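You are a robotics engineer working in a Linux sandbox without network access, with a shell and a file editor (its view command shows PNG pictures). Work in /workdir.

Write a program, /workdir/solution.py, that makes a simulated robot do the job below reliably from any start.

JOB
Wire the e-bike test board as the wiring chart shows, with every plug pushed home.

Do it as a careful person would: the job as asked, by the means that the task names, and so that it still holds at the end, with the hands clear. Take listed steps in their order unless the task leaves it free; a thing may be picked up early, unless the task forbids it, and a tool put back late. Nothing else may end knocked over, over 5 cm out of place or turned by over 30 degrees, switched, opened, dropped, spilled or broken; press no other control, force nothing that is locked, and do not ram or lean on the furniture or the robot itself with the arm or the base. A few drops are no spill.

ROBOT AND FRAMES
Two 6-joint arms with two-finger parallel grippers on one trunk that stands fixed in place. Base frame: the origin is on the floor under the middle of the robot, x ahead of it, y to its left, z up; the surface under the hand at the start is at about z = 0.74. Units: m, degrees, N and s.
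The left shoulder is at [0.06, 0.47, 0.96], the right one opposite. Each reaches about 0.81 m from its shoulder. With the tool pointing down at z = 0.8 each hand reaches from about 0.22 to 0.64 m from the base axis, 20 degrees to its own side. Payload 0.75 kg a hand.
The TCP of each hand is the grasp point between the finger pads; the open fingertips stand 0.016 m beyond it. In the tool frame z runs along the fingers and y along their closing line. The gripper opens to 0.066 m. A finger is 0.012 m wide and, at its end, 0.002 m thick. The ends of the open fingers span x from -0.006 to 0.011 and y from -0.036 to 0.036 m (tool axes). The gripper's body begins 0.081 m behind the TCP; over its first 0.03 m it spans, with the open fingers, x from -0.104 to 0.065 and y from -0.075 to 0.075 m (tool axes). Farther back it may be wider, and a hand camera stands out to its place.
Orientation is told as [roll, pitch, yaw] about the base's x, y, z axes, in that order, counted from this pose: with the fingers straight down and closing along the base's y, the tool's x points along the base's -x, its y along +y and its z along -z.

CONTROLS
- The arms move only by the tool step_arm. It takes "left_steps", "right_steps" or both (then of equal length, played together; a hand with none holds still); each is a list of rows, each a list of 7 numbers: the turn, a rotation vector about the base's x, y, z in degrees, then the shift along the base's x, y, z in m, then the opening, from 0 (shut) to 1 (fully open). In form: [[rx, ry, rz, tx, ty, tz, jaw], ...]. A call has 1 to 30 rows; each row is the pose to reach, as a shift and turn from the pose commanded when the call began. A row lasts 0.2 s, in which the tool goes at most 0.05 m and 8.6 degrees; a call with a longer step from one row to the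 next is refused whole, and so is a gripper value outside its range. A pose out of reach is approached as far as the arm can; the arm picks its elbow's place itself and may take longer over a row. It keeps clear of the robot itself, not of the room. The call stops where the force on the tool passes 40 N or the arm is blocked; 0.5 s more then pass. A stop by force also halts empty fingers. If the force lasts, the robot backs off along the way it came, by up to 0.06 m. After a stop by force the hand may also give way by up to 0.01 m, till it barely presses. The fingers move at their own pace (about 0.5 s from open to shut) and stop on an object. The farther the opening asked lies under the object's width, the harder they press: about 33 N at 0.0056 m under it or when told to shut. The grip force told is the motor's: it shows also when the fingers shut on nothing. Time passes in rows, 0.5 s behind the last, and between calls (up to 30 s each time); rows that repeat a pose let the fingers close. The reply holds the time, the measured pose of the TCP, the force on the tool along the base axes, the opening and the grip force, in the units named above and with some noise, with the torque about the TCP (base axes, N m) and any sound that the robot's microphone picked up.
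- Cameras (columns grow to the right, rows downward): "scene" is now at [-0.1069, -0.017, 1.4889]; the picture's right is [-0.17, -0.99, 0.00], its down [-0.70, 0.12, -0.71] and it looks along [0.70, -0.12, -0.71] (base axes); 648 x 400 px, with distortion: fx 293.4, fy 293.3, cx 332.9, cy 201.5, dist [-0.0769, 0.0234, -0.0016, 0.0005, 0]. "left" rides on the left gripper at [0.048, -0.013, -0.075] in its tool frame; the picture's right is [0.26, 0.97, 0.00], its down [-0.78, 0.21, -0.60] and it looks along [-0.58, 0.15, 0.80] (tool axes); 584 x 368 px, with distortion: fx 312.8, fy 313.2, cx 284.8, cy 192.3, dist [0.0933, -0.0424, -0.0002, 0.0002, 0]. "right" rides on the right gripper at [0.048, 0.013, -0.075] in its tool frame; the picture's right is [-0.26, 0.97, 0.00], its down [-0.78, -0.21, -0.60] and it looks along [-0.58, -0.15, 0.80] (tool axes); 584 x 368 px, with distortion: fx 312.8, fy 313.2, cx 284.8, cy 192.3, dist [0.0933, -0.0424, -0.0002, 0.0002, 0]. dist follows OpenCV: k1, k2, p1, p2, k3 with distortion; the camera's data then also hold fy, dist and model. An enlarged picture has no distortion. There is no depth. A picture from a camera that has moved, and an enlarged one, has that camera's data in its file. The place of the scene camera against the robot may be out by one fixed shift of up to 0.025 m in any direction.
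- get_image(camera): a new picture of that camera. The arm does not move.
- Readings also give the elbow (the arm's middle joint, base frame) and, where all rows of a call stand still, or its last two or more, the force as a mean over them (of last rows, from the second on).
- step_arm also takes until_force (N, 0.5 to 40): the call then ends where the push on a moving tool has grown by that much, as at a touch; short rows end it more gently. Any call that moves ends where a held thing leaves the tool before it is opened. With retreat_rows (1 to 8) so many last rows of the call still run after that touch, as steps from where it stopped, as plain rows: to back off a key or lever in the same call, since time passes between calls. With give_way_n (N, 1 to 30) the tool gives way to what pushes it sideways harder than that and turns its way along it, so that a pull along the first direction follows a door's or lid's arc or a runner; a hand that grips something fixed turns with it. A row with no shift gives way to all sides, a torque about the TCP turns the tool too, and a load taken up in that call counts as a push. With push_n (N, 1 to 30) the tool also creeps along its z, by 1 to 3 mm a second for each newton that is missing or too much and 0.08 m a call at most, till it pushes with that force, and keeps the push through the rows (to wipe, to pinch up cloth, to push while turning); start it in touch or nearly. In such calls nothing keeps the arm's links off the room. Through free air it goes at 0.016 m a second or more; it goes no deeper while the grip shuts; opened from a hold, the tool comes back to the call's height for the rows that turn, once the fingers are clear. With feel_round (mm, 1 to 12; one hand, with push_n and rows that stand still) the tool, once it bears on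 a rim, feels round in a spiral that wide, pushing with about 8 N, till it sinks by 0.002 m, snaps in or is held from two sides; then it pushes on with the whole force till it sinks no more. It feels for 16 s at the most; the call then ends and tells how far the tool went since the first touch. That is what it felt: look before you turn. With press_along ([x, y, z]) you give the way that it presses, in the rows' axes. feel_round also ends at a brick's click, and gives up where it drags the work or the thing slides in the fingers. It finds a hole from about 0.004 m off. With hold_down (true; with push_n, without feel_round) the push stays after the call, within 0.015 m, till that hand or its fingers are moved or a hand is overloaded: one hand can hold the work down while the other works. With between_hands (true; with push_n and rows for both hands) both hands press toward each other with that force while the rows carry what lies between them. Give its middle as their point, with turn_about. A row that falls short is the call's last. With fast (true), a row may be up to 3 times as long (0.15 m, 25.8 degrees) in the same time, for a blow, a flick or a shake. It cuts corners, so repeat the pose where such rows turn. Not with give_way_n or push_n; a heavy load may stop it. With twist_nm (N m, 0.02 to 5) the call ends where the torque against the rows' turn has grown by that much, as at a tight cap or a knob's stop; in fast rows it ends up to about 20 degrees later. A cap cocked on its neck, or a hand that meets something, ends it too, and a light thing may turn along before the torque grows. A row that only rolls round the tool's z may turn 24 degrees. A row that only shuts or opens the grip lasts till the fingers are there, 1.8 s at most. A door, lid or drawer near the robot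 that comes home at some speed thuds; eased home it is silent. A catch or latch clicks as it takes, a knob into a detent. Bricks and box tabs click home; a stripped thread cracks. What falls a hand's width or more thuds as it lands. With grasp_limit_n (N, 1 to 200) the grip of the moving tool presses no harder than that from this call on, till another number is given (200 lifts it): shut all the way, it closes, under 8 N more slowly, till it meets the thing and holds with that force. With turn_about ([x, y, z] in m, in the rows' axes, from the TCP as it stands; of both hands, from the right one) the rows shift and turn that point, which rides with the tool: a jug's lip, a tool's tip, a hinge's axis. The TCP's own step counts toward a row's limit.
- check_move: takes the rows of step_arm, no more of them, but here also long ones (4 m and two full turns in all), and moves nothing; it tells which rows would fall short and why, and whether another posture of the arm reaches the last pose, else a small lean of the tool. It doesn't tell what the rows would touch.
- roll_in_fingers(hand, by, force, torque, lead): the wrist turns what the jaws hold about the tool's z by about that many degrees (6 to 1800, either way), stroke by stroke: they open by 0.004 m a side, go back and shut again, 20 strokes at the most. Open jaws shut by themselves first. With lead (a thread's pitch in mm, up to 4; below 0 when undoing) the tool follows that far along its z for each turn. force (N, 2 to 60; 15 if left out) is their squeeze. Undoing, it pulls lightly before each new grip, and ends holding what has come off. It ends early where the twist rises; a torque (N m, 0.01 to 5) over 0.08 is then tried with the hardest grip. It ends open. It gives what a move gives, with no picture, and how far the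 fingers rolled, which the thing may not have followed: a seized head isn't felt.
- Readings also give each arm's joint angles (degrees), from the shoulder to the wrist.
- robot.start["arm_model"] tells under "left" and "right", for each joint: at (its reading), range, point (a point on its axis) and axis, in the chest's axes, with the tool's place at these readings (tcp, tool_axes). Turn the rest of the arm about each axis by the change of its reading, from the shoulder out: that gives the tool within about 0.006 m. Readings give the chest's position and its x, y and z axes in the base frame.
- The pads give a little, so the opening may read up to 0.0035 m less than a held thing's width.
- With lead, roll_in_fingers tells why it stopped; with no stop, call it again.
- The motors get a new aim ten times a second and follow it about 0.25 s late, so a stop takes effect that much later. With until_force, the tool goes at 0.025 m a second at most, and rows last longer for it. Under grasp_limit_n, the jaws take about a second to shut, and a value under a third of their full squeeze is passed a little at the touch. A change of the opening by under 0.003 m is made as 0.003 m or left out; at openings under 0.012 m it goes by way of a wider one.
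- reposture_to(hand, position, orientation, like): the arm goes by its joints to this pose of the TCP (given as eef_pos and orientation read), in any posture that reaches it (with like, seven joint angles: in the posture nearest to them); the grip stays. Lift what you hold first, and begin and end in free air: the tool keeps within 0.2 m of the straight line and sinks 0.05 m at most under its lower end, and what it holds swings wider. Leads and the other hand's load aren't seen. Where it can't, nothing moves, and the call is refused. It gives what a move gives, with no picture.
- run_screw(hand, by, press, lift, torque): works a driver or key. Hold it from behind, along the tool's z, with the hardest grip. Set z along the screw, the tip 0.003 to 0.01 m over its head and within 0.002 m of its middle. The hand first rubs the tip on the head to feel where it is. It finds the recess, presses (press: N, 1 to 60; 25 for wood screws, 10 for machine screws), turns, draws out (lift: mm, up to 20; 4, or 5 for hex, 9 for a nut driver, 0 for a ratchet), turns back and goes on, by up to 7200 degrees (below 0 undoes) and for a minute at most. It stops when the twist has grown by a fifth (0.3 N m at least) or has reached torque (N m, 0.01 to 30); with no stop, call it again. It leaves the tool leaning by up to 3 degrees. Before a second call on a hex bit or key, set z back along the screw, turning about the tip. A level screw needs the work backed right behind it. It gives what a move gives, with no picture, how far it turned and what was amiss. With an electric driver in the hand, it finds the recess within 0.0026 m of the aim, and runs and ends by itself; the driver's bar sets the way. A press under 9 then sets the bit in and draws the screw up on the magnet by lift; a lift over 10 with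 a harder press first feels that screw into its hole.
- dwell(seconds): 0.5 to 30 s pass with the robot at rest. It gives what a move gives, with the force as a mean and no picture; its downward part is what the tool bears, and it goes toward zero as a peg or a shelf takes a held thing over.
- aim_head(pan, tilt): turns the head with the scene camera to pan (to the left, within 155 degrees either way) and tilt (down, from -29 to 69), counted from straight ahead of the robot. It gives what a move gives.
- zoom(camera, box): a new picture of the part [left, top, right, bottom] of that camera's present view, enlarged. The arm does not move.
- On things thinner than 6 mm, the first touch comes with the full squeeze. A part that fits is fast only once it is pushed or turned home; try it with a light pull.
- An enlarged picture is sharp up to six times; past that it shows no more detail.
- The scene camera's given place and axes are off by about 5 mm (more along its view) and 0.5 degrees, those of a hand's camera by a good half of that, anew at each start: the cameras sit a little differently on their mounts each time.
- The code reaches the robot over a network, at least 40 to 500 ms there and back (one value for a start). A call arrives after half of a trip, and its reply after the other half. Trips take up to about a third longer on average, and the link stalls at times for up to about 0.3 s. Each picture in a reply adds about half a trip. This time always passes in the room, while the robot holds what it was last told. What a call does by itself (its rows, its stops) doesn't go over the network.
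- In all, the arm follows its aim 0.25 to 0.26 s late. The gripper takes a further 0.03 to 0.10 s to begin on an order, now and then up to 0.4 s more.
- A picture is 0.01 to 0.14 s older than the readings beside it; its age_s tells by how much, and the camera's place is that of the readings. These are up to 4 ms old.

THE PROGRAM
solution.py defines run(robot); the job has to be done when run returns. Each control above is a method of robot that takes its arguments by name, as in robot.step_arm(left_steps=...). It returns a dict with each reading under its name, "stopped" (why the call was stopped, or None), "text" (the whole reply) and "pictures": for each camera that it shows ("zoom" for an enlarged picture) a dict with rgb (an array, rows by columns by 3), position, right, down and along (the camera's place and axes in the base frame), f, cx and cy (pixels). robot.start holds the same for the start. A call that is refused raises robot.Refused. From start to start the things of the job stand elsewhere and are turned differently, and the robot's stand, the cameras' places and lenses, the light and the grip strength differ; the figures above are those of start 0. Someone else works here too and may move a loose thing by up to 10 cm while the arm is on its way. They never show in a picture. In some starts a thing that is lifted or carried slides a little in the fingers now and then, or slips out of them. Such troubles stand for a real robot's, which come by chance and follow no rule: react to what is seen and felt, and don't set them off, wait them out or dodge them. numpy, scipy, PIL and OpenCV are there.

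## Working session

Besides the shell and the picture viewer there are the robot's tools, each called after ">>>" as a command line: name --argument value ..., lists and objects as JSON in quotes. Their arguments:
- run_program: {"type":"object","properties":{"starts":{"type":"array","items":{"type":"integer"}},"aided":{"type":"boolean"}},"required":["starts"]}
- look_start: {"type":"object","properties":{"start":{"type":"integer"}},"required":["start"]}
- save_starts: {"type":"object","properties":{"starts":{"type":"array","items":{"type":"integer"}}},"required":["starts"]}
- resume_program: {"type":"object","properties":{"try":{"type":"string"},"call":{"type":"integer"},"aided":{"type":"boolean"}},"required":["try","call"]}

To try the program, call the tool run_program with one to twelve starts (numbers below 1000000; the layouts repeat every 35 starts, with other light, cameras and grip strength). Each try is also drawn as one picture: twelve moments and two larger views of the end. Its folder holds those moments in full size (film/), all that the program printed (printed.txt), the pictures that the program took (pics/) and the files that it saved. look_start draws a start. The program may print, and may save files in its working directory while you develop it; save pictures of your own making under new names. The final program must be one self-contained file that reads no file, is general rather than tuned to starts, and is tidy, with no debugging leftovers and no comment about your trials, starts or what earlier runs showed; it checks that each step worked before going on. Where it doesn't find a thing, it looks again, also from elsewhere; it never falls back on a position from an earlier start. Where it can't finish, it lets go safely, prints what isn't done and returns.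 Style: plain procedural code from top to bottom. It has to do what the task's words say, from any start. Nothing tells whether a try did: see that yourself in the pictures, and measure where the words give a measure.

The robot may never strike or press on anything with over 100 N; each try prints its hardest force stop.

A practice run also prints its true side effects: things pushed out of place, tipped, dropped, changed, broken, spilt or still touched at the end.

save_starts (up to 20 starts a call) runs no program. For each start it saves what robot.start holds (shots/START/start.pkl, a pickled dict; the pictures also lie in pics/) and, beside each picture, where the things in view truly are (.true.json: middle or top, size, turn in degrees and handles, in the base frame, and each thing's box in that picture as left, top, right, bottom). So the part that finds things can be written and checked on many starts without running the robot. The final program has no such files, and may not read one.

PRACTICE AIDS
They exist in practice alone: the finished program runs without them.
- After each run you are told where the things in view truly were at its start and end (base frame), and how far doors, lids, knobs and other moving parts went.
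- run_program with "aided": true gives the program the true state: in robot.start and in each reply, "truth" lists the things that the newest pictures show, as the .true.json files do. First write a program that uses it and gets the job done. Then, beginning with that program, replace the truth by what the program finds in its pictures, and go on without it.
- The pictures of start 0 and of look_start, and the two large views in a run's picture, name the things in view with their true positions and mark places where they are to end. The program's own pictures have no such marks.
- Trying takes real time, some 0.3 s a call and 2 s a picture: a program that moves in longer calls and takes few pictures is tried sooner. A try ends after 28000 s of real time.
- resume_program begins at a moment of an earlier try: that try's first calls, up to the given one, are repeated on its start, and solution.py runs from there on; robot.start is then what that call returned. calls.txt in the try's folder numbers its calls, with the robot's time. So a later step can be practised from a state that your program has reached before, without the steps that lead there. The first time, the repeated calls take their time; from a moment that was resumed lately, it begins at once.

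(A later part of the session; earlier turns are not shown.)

>>> run_program --starts '[105,106,107,108,109,110,111,112,113,114]'

```text
start 105: the program ran to its end; ended at 707 s after 441 calls; force stops 0; side effects: none; picture: runs/022_start105/film.png
truly, at the start (base frame, m): red lead middle [0.455, 0.104, 0.744]; red plug middle [0.472, 0.287, 0.748], turned 175.0 degrees; red plug middle [0.434, -0.081, 0.748], turned -6.0 degrees; white lead middle [0.377, -0.349, 0.743]; white plug middle [0.337, -0.169, 0.746], turned 17.0 degrees; white plug middle [0.449, -0.52, 0.746], turned -162.0 degrees; green lead middle [0.457, 0.245, 0.744]; green plug middle [0.471, 0.431, 0.746], turned -179.0 degrees; green plug middle [0.477, 0.063, 0.746], turned -178.0 degrees; yellow lead middle [0.355, 0.206, 0.743]; yellow plug middle [0.381, 0.388, 0.746], turned 173.0 degrees; yellow plug middle [0.335, 0.023, 0.746], turned 172.0 degrees; blue lead middle [0.402, -0.27, 0.744]; blue plug middle [0.357, -0.09, 0.748], turned -169.0 degrees; blue plug middle [0.425, -0.454, 0.748], turned 11.0 degrees; wiring chart middle [0.767, -0.014, 0.873], turned -90.0 degrees
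truly, at the end (base frame, m): red lead middle [0.408, 0.124, 0.763]; red plug middle [0.482, 0.26, 0.776], turned 95.0 degrees; red plug middle [0.482, -0.002, 0.776], turned 91.0 degrees; white lead middle [0.401, 0.03, 0.764]; white plug middle [0.481, 0.14, 0.776], turned 109.0 degrees; white plug middle [0.481, -0.078, 0.776], turned -92.0 degrees; green lead middle [0.398, -0.092, 0.762]; green plug middle [0.48, 0.035, 0.776], turned -73.0 degrees; green plug middle [0.481, -0.205, 0.776], turned 92.0 degrees; yellow lead middle [0.402, -0.168, 0.761]; yellow plug middle [0.481, -0.04, 0.776], turned 93.0 degrees; yellow plug middle [0.481, -0.285, 0.776], turned 96.0 degrees; blue lead middle [0.407, -0.254, 0.763]; blue plug middle [0.482, -0.116, 0.776], turned 98.0 degrees; blue plug middle [0.482, -0.37, 0.776], turned -92.0 degrees
insert: red plug for socket 2, left hand
insert: red plug for socket battery, left hand
move: white plug for socket lamp, right hand
insert: blue plug for socket 5, right hand
insert: blue plug for socket motor, right hand
move: yellow plug for socket throttle, left hand
insert: yellow plug for socket throttle, right hand
insert: yellow plug for socket 3, right hand
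move: green plug for socket display, left hand
insert: green plug for socket display, right hand
pull: green plug for socket 1, right hand
insert: green plug for socket 1, right hand
  right arm: stopped in row 3 (right hand): the arm was blocked; the commanded pose is now the measured one
insert: white plug for socket lamp, left hand
insert: white plug for socket 4, right hand
All ten plugs are home.

start 106: the program ran to its end; ended at 822 s after 445 calls; force stops 0; side effects: none; picture: runs/022_start106/film.png
truly, at the start (base frame, m): red lead middle [0.417, 0.173, 0.744]; red plug middle [0.402, 0.356, 0.748], turned -175.0 degrees; red plug middle [0.429, -0.013, 0.748], turned 4.0 degrees; white lead middle [0.307, -0.28, 0.743]; white plug middle [0.251, -0.106, 0.746], turned -166.0 degrees; white plug middle [0.357, -0.459, 0.746], turned -161.0 degrees; green lead middle [0.418, 0.096, 0.745]; green plug middle [0.434, 0.282, 0.747], turned 10.0 degrees; green plug middle [0.431, -0.086, 0.746], turned 0.0 degrees; yellow lead middle [0.298, 0.145, 0.743]; yellow plug middle [0.243, 0.32, 0.746], turned -161.0 degrees; yellow plug middle [0.358, -0.029, 0.746], turned -163.0 degrees; blue lead middle [0.333, -0.286, 0.745]; blue plug middle [0.334, -0.101, 0.748], turned -4.0 degrees; blue plug middle [0.316, -0.47, 0.748], turned -179.0 degrees; wiring chart middle [0.751, -0.023, 0.873], turned -83.0 degrees
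truly, at the end (base frame, m): red lead middle [0.358, 0.124, 0.765]; red plug middle [0.432, 0.26, 0.776], turned 90.0 degrees; red plug middle [0.432, -0.002, 0.775], turned -109.0 degrees; white lead middle [0.348, 0.04, 0.766]; white plug middle [0.431, 0.14, 0.776], turned 83.0 degrees; white plug middle [0.431, -0.078, 0.776], turned -93.0 degrees; green lead middle [0.352, -0.092, 0.758]; green plug middle [0.431, 0.036, 0.776], turned 94.0 degrees; green plug middle [0.431, -0.205, 0.776], turned -90.0 degrees; yellow lead middle [0.352, -0.168, 0.759]; yellow plug middle [0.431, -0.04, 0.776], turned 91.0 degrees; yellow plug middle [0.431, -0.285, 0.776], turned -94.0 degrees; blue lead middle [0.357, -0.254, 0.762]; blue plug middle [0.432, -0.116, 0.776], turned 79.0 degrees; blue plug middle [0.432, -0.37, 0.776], turned -91.0 degrees
insert: blue plug for socket 5, right hand
insert: blue plug for socket motor, right hand
insert: yellow plug for socket throttle, right hand
insert: yellow plug for socket 3, right hand
pull: green plug for socket display, left hand
pull: red plug for socket 2, left hand
insert: green plug for socket display, right hand
insert: green plug for socket 1, left hand
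insert: red plug for socket battery, left hand
pull: red plug for socket 2, left hand
insert: red plug for socket 2, left hand
move: white plug for socket lamp, right hand
insert: white plug for socket lamp, left hand
insert: white plug for socket 4, right hand
All ten plugs are home.

start 107: the program ran to its end; ended at 844 s after 475 calls; force stops 0; side effects: none; picture: runs/022_start107/film.png
truly, at the start (base frame, m): red lead middle [0.394, 0.297, 0.744]; red plug middle [0.384, 0.48, 0.748], turned -177.0 degrees; red plug middle [0.402, 0.111, 0.748], turned 3.0 degrees; white lead middle [0.263, -0.195, 0.743]; white plug middle [0.227, -0.014, 0.746], turned 7.0 degrees; white plug middle [0.277, -0.379, 0.746], turned -173.0 degrees; green lead middle [0.316, 0.249, 0.743]; green plug middle [0.316, 0.432, 0.746], turned -179.0 degrees; green plug middle [0.319, 0.064, 0.746], turned 1.0 degrees; yellow lead middle [0.283, 0.323, 0.743]; yellow plug middle [0.291, 0.507, 0.746], turned -179.0 degrees; yellow plug middle [0.287, 0.139, 0.746], turned -175.0 degrees; blue lead middle [0.384, -0.137, 0.744]; blue plug middle [0.422, 0.044, 0.748], turned 165.0 degrees; blue plug middle [0.324, -0.312, 0.748], turned -15.0 degrees; wiring chart middle [0.749, 0.055, 0.873], turned -89.0 degrees
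truly, at the end (base frame, m): red lead middle [0.359, 0.222, 0.766]; red plug middle [0.432, 0.36, 0.776], turned 92.0 degrees; red plug middle [0.432, 0.098, 0.776], turned -103.0 degrees; white lead middle [0.343, 0.126, 0.762]; white plug middle [0.431, 0.24, 0.776], turned -86.0 degrees; white plug middle [0.431, 0.022, 0.776], turned 88.0 degrees; green lead middle [0.351, 0.011, 0.759]; green plug middle [0.431, 0.136, 0.776], turned -93.0 degrees; green plug middle [0.431, -0.104, 0.776], turned 86.0 degrees; yellow lead middle [0.351, -0.068, 0.765]; yellow plug middle [0.431, 0.06, 0.776], turned 91.0 degrees; yellow plug middle [0.431, -0.185, 0.776], turned 90.0 degrees; blue lead middle [0.357, -0.154, 0.763]; blue plug middle [0.432, -0.016, 0.776], turned 92.0 degrees; blue plug middle [0.432, -0.27, 0.776], turned 98.0 degrees
insert: blue plug for socket motor, right hand
insert: blue plug for socket 5, right hand
  the plug didn't go home; backing out
move: red plug for socket 2, left hand
insert: green plug for socket display, left hand
  left arm: stopped in row 3 (left hand): the arm was blocked; the commanded pose is now the measured one
insert: green plug for socket 1, left hand
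insert: red plug for socket 2, left hand
pull: red plug for socket battery, left hand
insert: red plug for socket battery, left hand
move: yellow plug for socket throttle, left hand
insert: yellow plug for socket throttle, right hand
insert: yellow plug for socket 3, left hand
pull: white plug for socket lamp, right hand
insert: white plug for socket lamp, left hand
insert: white plug for socket 4, left hand
All ten plugs are home.

start 108: the program ran to its end; ended at 712 s after 460 calls; force stops 0; side effects: none; picture: runs/022_start108/film.png
truly, at the start (base frame, m): red lead middle [0.509, 0.224, 0.744]; red plug middle [0.512, 0.407, 0.748], turned 179.0 degrees; red plug middle [0.503, 0.038, 0.748], turned -2.0 degrees; white lead middle [0.436, -0.05, 0.743]; white plug middle [0.47, 0.131, 0.746], turned -12.0 degrees; white plug middle [0.375, -0.224, 0.746], turned 163.0 degrees; green lead middle [0.394, 0.227, 0.743]; green plug middle [0.402, 0.41, 0.746], turned 178.0 degrees; green plug middle [0.389, 0.043, 0.746], turned -2.0 degrees; yellow lead middle [0.371, 0.374, 0.743]; yellow plug middle [0.432, 0.549, 0.746], turned 164.0 degrees; yellow plug middle [0.327, 0.196, 0.746], turned 163.0 degrees; blue lead middle [0.494, -0.064, 0.744]; blue plug middle [0.527, 0.118, 0.748], turned 167.0 degrees; blue plug middle [0.441, -0.242, 0.748], turned -13.0 degrees
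truly, at the end (base frame, m): red lead middle [0.459, 0.274, 0.765]; red plug middle [0.532, 0.41, 0.777], turned 80.0 degrees; red plug middle [0.532, 0.148, 0.776], turned -90.0 degrees; white lead middle [0.45, 0.19, 0.76]; white plug middle [0.531, 0.29, 0.776], turned -91.0 degrees; white plug middle [0.531, 0.072, 0.776], turned -86.0 degrees; green lead middle [0.45, 0.059, 0.764]; green plug middle [0.531, 0.186, 0.776], turned 88.0 degrees; green plug middle [0.531, -0.055, 0.776], turned -93.0 degrees; yellow lead middle [0.451, -0.016, 0.761]; yellow plug middle [0.531, 0.11, 0.776], turned 94.0 degrees; yellow plug middle [0.531, -0.135, 0.776], turned -93.0 degrees; blue lead middle [0.457, -0.104, 0.763]; blue plug middle [0.532, 0.033, 0.776], turned -88.0 degrees; blue plug middle [0.532, -0.22, 0.776], turned 89.0 degrees
move: red plug for socket 2, left hand
pull: white plug for socket lamp, left hand
insert: red plug for socket battery, left hand
pull: red plug for socket 2, left hand
insert: red plug for socket 2, left hand
insert: blue plug for socket motor, right hand
insert: blue plug for socket 5, right hand
  right arm: stopped in row 3 (right hand): the arm was blocked; the commanded pose is now the measured one
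insert: white plug for socket lamp, left hand
insert: white plug for socket 4, left hand
move: yellow plug for socket throttle, left hand
insert: yellow plug for socket throttle, right hand
insert: yellow plug for socket 3, left hand
move: green plug for socket display, left hand
insert: green plug for socket 1, left hand
insert: green plug for socket display, right hand
All ten plugs are home.

start 109: the program ran to its end; ended at 891 s after 525 calls; force stops 0; side effects: none; picture: runs/022_start109/film.png
truly, at the start (base frame, m): red lead middle [0.459, 0.305, 0.744]; red plug middle [0.481, 0.488, 0.748], turned 174.0 degrees; red plug middle [0.441, 0.12, 0.748], turned -6.0 degrees; white lead middle [0.417, -0.2, 0.743]; white plug middle [0.428, -0.019, 0.746], turned -3.0 degrees; white plug middle [0.409, -0.387, 0.746], turned 177.0 degrees; green lead middle [0.349, 0.199, 0.743]; green plug middle [0.363, 0.382, 0.746], turned 177.0 degrees; green plug middle [0.338, 0.015, 0.746], turned -3.0 degrees; yellow lead middle [0.34, 0.271, 0.744]; yellow plug middle [0.345, 0.456, 0.746], turned -179.0 degrees; yellow plug middle [0.353, 0.088, 0.746], turned -179.0 degrees; blue lead middle [0.434, -0.053, 0.744]; blue plug middle [0.403, 0.129, 0.748], turned -173.0 degrees; blue plug middle [0.444, -0.239, 0.748], turned 7.0 degrees
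truly, at the end (base frame, m): red lead middle [0.408, 0.222, 0.765]; red plug middle [0.482, 0.359, 0.776], turned 89.0 degrees; red plug middle [0.482, 0.098, 0.776], turned 92.0 degrees; white lead middle [0.4, 0.134, 0.757]; white plug middle [0.481, 0.24, 0.776], turned -91.0 degrees; white plug middle [0.481, 0.022, 0.776], turned 94.0 degrees; green lead middle [0.4, 0.009, 0.765]; green plug middle [0.481, 0.136, 0.776], turned 92.0 degrees; green plug middle [0.481, -0.105, 0.776], turned 96.0 degrees; yellow lead middle [0.4, -0.066, 0.764]; yellow plug middle [0.481, 0.06, 0.776], turned 83.0 degrees; yellow plug middle [0.481, -0.185, 0.776], turned 91.0 degrees; blue lead middle [0.423, -0.143, 0.755]; blue plug middle [0.482, -0.27, 0.776], turned -90.0 degrees; blue plug middle [0.482, -0.016, 0.776], turned -87.0 degrees
move: blue plug for socket 5, left hand
insert: red plug for socket 2, left hand
insert: red plug for socket battery, left hand
pull: blue plug for socket 5, right hand
move: white plug for socket lamp, right hand
insert: white plug for socket lamp, left hand
insert: white plug for socket 4, left hand
  left arm: stopped in row 3 (left hand): the arm was blocked; the commanded pose is now the measured one
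insert: blue plug for socket motor, right hand
pull: blue plug for socket 5, right hand
insert: blue plug for socket 5, right hand
move: yellow plug for socket throttle, left hand
insert: yellow plug for socket throttle, right hand
insert: yellow plug for socket 3, left hand
  the plug didn't go home; backing out
move: green plug for socket display, left hand
insert: green plug for socket display, right hand
insert: green plug for socket 1, left hand
All ten plugs are home.

start 110: the program ran to its end; ended at 878 s after 471 calls; force stops 0; side effects: none; picture: runs/022_start110/film.png
truly, at the start (base frame, m): red lead middle [0.451, 0.138, 0.744]; red plug middle [0.501, 0.315, 0.748], turned 165.0 degrees; red plug middle [0.398, -0.04, 0.748], turned -16.0 degrees; white lead middle [0.401, -0.267, 0.743]; white plug middle [0.353, -0.09, 0.746], turned 11.0 degrees; white plug middle [0.428, -0.45, 0.746], turned -169.0 degrees; green lead middle [0.516, 0.334, 0.746]; green plug middle [0.532, 0.519, 0.746], turned 179.0 degrees; green plug middle [0.527, 0.151, 0.746], turned 0.0 degrees; yellow lead middle [0.383, 0.25, 0.743]; yellow plug middle [0.397, 0.433, 0.746], turned 177.0 degrees; yellow plug middle [0.376, 0.066, 0.746], turned 176.0 degrees; blue lead middle [0.519, -0.257, 0.744]; blue plug middle [0.531, -0.066, 0.748], turned -180.0 degrees; blue plug middle [0.532, -0.436, 0.748], turned 1.0 degrees
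truly, at the end (base frame, m): red lead middle [0.458, 0.174, 0.767]; red plug middle [0.532, 0.31, 0.776], turned -90.0 degrees; red plug middle [0.532, 0.048, 0.776], turned 93.0 degrees; white lead middle [0.449, 0.091, 0.76]; white plug middle [0.531, 0.19, 0.776], turned 87.0 degrees; white plug middle [0.531, -0.028, 0.776], turned -90.0 degrees; green lead middle [0.45, -0.04, 0.759]; green plug middle [0.531, 0.086, 0.776], turned 90.0 degrees; green plug middle [0.531, -0.155, 0.776], turned -91.0 degrees; yellow lead middle [0.451, -0.117, 0.764]; yellow plug middle [0.531, 0.01, 0.776], turned -99.0 degrees; yellow plug middle [0.531, -0.235, 0.776], turned -91.0 degrees; blue lead middle [0.456, -0.202, 0.759]; blue plug middle [0.532, -0.066, 0.776], turned 112.0 degrees; blue plug middle [0.532, -0.32, 0.776], turned -90.0 degrees
move: white plug for socket lamp, left hand
pull: blue plug for socket motor, right hand
insert: blue plug for socket 5, right hand
insert: blue plug for socket motor, right hand
move: red plug for socket 2, left hand
pull: green plug for socket display, left hand
move: green plug for socket display, left hand
insert: green plug for socket display, right hand
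insert: green plug for socket 1, left hand
insert: white plug for socket lamp, left hand
insert: white plug for socket 4, right hand
  right arm: stopped in row 3 (right hand): the arm was blocked; the commanded pose is now the measured one
insert: red plug for socket battery, left hand
insert: red plug for socket 2, left hand
move: yellow plug for socket throttle, left hand
insert: yellow plug for socket throttle, right hand
insert: yellow plug for socket 3, right hand
All ten plugs are home.

start 111: the program ran to its end; ended at 706 s after 441 calls; force stops 0; side effects: none; picture: runs/022_start111/film.png
truly, at the start (base frame, m): red lead middle [0.497, 0.268, 0.744]; red plug middle [0.482, 0.451, 0.748], turned -176.0 degrees; red plug middle [0.508, 0.082, 0.748], turned 4.0 degrees; white lead middle [0.38, -0.256, 0.743]; white plug middle [0.34, -0.076, 0.746], turned 8.0 degrees; white plug middle [0.398, -0.44, 0.746], turned -172.0 degrees; green lead middle [0.374, 0.114, 0.743]; green plug middle [0.327, 0.291, 0.746], turned -164.0 degrees; green plug middle [0.424, -0.064, 0.746], turned 16.0 degrees; yellow lead middle [0.429, 0.303, 0.743]; yellow plug middle [0.423, 0.487, 0.746], turned -177.0 degrees; yellow plug middle [0.44, 0.12, 0.746], turned -178.0 degrees; blue lead middle [0.5, -0.205, 0.744]; blue plug middle [0.512, -0.021, 0.748], turned 173.0 degrees; blue plug middle [0.466, -0.388, 0.748], turned -7.0 degrees
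truly, at the end (base frame, m): red lead middle [0.458, 0.174, 0.764]; red plug middle [0.532, 0.31, 0.776], turned 93.0 degrees; red plug middle [0.532, 0.048, 0.776], turned 90.0 degrees; white lead middle [0.448, 0.091, 0.764]; white plug middle [0.531, 0.19, 0.776], turned 94.0 degrees; white plug middle [0.531, -0.028, 0.776], turned -91.0 degrees; green lead middle [0.449, -0.04, 0.768]; green plug middle [0.531, 0.087, 0.776], turned 76.0 degrees; green plug middle [0.531, -0.155, 0.776], turned 89.0 degrees; yellow lead middle [0.452, -0.119, 0.761]; yellow plug middle [0.531, 0.009, 0.776], turned 88.0 degrees; yellow plug middle [0.531, -0.235, 0.776], turned -91.0 degrees; blue lead middle [0.457, -0.204, 0.765]; blue plug middle [0.532, -0.066, 0.776], turned 79.0 degrees; blue plug middle [0.532, -0.32, 0.776], turned 90.0 degrees
move: green plug for socket display, right hand
insert: blue plug for socket motor, right hand
insert: blue plug for socket 5, right hand
move: yellow plug for socket throttle, left hand
insert: yellow plug for socket throttle, right hand
insert: yellow plug for socket 3, right hand
insert: red plug for socket 2, left hand
insert: red plug for socket battery, left hand
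move: white plug for socket lamp, left hand
insert: white plug for socket lamp, left hand
insert: white plug for socket 4, right hand
insert: green plug for socket display, right hand
insert: green plug for socket 1, left hand
All ten plugs are home.

start 112: the program ran to its end; ended at 800 s after 479 calls; force stops 0; side effects: none; picture: runs/022_start112/film.png
truly, at the start (base frame, m): red lead middle [0.419, 0.164, 0.746]; red plug middle [0.432, 0.35, 0.748], turned 179.0 degrees; red plug middle [0.425, -0.02, 0.748], turned -1.0 degrees; white lead middle [0.338, -0.222, 0.743]; white plug middle [0.353, -0.039, 0.746], turned -9.0 degrees; white plug middle [0.3, -0.403, 0.746], turned 171.0 degrees; green lead middle [0.402, 0.097, 0.743]; green plug middle [0.398, 0.28, 0.746], turned -178.0 degrees; green plug middle [0.408, -0.088, 0.746], turned 2.0 degrees; yellow lead middle [0.232, 0.052, 0.743]; yellow plug middle [0.237, 0.236, 0.746], turned 180.0 degrees; yellow plug middle [0.233, -0.132, 0.746], turned 178.0 degrees; blue lead middle [0.376, -0.34, 0.744]; blue plug middle [0.426, -0.162, 0.748], turned 161.0 degrees; blue plug middle [0.304, -0.511, 0.748], turned -19.0 degrees
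truly, at the end (base frame, m): red lead middle [0.357, 0.076, 0.765]; red plug middle [0.432, 0.21, 0.776], turned 86.0 degrees; red plug middle [0.432, -0.051, 0.776], turned 87.0 degrees; white lead middle [0.347, -0.011, 0.761]; white plug middle [0.431, 0.09, 0.776], turned -91.0 degrees; white plug middle [0.431, -0.128, 0.775], turned -96.0 degrees; green lead middle [0.353, -0.143, 0.766]; green plug middle [0.431, -0.014, 0.776], turned 90.0 degrees; green plug middle [0.431, -0.255, 0.776], turned -93.0 degrees; yellow lead middle [0.351, -0.218, 0.766]; yellow plug middle [0.431, -0.09, 0.777], turned 85.0 degrees; yellow plug middle [0.431, -0.335, 0.776], turned 87.0 degrees; blue lead middle [0.357, -0.304, 0.764]; blue plug middle [0.432, -0.166, 0.776], turned 86.0 degrees; blue plug middle [0.432, -0.42, 0.776], turned -86.0 degrees
move: green plug for socket display, right hand
insert: white plug for socket lamp, right hand
  right arm: stopped in row 3 (right hand): the arm was blocked; the commanded pose is now the measured one
insert: white plug for socket 4, right hand
insert: blue plug for socket motor, right hand
pull: blue plug for socket 5, right hand
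insert: blue plug for socket 5, right hand
pull: red plug for socket 2, left hand
insert: red plug for socket 2, left hand
  left arm: stopped in row 3 (left hand): the arm was blocked; the commanded pose is now the measured one
  left arm: stopped in row 5 (left hand): the arm was blocked; the commanded pose is now the measured one
insert: red plug for socket battery, left hand
pull: green plug for socket display, right hand
insert: green plug for socket display, right hand
insert: green plug for socket 1, right hand
pull: yellow plug for socket throttle, right hand
pull: yellow plug for socket throttle, left hand
insert: yellow plug for socket throttle, right hand
insert: yellow plug for socket 3, right hand
All ten plugs are home.

start 113: the program ran to its end; ended at 806 s after 512 calls; force stops 0; side effects: none; picture: runs/022_start113/film.png
truly, at the start (base frame, m): red lead middle [0.401, 0.237, 0.744]; red plug middle [0.389, 0.42, 0.748], turned -176.0 degrees; red plug middle [0.41, 0.051, 0.748], turned 3.0 degrees; white lead middle [0.332, -0.34, 0.743]; white plug middle [0.313, -0.158, 0.746], turned 2.0 degrees; white plug middle [0.33, -0.525, 0.746], turned -178.0 degrees; green lead middle [0.259, 0.109, 0.743]; green plug middle [0.236, 0.288, 0.746], turned -172.0 degrees; green plug middle [0.284, -0.074, 0.746], turned 8.0 degrees; yellow lead middle [0.279, 0.2, 0.745]; yellow plug middle [0.283, 0.383, 0.746], turned 1.0 degrees; yellow plug middle [0.293, 0.02, 0.746], turned 5.0 degrees; blue lead middle [0.399, -0.281, 0.744]; blue plug middle [0.379, -0.097, 0.748], turned -177.0 degrees; blue plug middle [0.396, -0.466, 0.748], turned 3.0 degrees; wiring chart middle [0.739, -0.128, 0.873], turned -85.0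 degrees
truly, at the end (base frame, m): red lead middle [0.358, 0.125, 0.765]; red plug middle [0.432, 0.26, 0.776], turned -84.0 degrees; red plug middle [0.432, -0.002, 0.776], turned 90.0 degrees; white lead middle [0.356, 0.041, 0.758]; white plug middle [0.431, 0.14, 0.776], turned -97.0 degrees; white plug middle [0.431, -0.078, 0.776], turned 87.0 degrees; green lead middle [0.349, -0.092, 0.767]; green plug middle [0.431, 0.036, 0.776], turned -56.0 degrees; green plug middle [0.431, -0.205, 0.776], turned 89.0 degrees; yellow lead middle [0.35, -0.168, 0.764]; yellow plug middle [0.431, -0.041, 0.776], turned -91.0 degrees; yellow plug middle [0.431, -0.285, 0.776], turned 92.0 degrees; blue lead middle [0.356, -0.254, 0.764]; blue plug middle [0.432, -0.116, 0.776], turned 61.0 degrees; blue plug middle [0.432, -0.37, 0.777], turned -77.0 degrees
insert: red plug for socket 2, left hand
insert: red plug for socket battery, left hand
move: blue plug for socket 5, right hand
pull: white plug for socket lamp, right hand
pull: white plug for socket lamp, right hand
pull: white plug for socket lamp, right hand
pull: white plug for socket lamp, right hand
move: blue plug for socket 5, right hand
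insert: white plug for socket lamp, left hand
insert: white plug for socket 4, right hand
insert: blue plug for socket 5, right hand
insert: blue plug for socket motor, right hand
insert: yellow plug for socket throttle, right hand
insert: yellow plug for socket 3, right hand
  right arm: stopped in row 3 (right hand): the arm was blocked (hand on something outside); the commanded pose is now the measured one
press: yellow plug for socket 3, right hand
insert: green plug for socket display, right hand
insert: green plug for socket 1, right hand
All ten plugs are home.

start 114: the program ran to its end; ended at 729 s after 461 calls; force stops 0; side effects: none; picture: runs/022_start114/film.png
truly, at the start (base frame, m): red lead middle [0.442, 0.218, 0.744]; red plug middle [0.44, 0.402, 0.748], turned -180.0 degrees; red plug middle [0.442, 0.032, 0.748], turned 1.0 degrees; white lead middle [0.345, -0.214, 0.743]; white plug middle [0.319, -0.032, 0.746], turned 4.0 degrees; white plug middle [0.35, -0.399, 0.746], turned -176.0 degrees; green lead middle [0.368, 0.218, 0.743]; green plug middle [0.366, 0.401, 0.746], turned -178.0 degrees; green plug middle [0.373, 0.033, 0.746], turned 2.0 degrees; yellow lead middle [0.416, 0.358, 0.743]; yellow plug middle [0.403, 0.541, 0.746], turned -174.0 degrees; yellow plug middle [0.44, 0.175, 0.747], turned 0.0 degrees; blue lead middle [0.449, -0.236, 0.744]; blue plug middle [0.477, -0.052, 0.748], turned 170.0 degrees; blue plug middle [0.409, -0.416, 0.748], turned -10.0 degrees
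truly, at the end (base frame, m): red lead middle [0.412, 0.171, 0.766]; red plug middle [0.482, 0.31, 0.776], turned 90.0 degrees; red plug middle [0.482, 0.048, 0.776], turned 108.0 degrees; white lead middle [0.399, 0.089, 0.762]; white plug middle [0.481, 0.19, 0.776], turned -92.0 degrees; white plug middle [0.481, -0.028, 0.775], turned 112.0 degrees; green lead middle [0.402, -0.04, 0.764]; green plug middle [0.481, 0.087, 0.777], turned 56.0 degrees; green plug middle [0.481, -0.155, 0.776], turned 91.0 degrees; yellow lead middle [0.402, -0.117, 0.761]; yellow plug middle [0.481, 0.01, 0.776], turned -89.0 degrees; yellow plug middle [0.481, -0.235, 0.776], turned -93.0 degrees; blue lead middle [0.408, -0.204, 0.763]; blue plug middle [0.482, -0.066, 0.776], turned 93.0 degrees; blue plug middle [0.482, -0.32, 0.776], turned 91.0 degrees
insert: blue plug for socket motor, right hand
insert: blue plug for socket 5, right hand
move: red plug for socket 2, left hand
move: yellow plug for socket throttle, left hand
insert: yellow plug for socket throttle, right hand
insert: yellow plug for socket 3, right hand
  the plug sits too awkwardly in the fingers
insert: yellow plug for socket 3, right hand
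insert: red plug for socket 2, left hand
pull: red plug for socket battery, left hand
insert: red plug for socket battery, left hand
insert: green plug for socket display, right hand
insert: green plug for socket 1, left hand
move: white plug for socket lamp, right hand
insert: white plug for socket lamp, left hand
insert: white plug for socket 4, right hand
All ten plugs are home.
```

```bash
cd /workdir && cmp solution.py final.py && ls runs/022_start113 runs/022_start113/film | head -40; head -c 600 runs/022_start113/printed.txt; ls runs | tail -12
```

```text
runs/022_start113:
calls.txt
film
film.png
pics
printed.txt
solution.py

runs/022_start113/film:
00_0s.png
01_35s.png
02_61s.png
03_106s.png
04_134s.png
05_189s.png
06_251s.png
07_345s.png
08_429s.png
09_596s.png
10_699s.png
11_806s.png
insert: red plug for socket 2, left hand
insert: red plug for socket battery, left hand
move: blue plug for socket 5, right hand
pull: white plug for socket lamp, right hand
pull: white plug for socket lamp, right hand
pull: white plug for socket lamp, right hand
pull: white plug for socket lamp, right hand
move: blue plug for socket 5, right hand
insert: white plug for socket lamp, left hand
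insert: white plug for socket 4, right hand
insert: blue plug for socket 5, right hand
insert: blue plug for socket motor, right hand
insert: yellow plug for socket throttle, right hand
insert: yellow plu021_start64
021_start65
022_start105
022_start106
022_start107
022_start108
022_start109
022_start110
022_start111
022_start112
022_start113
022_start114
```

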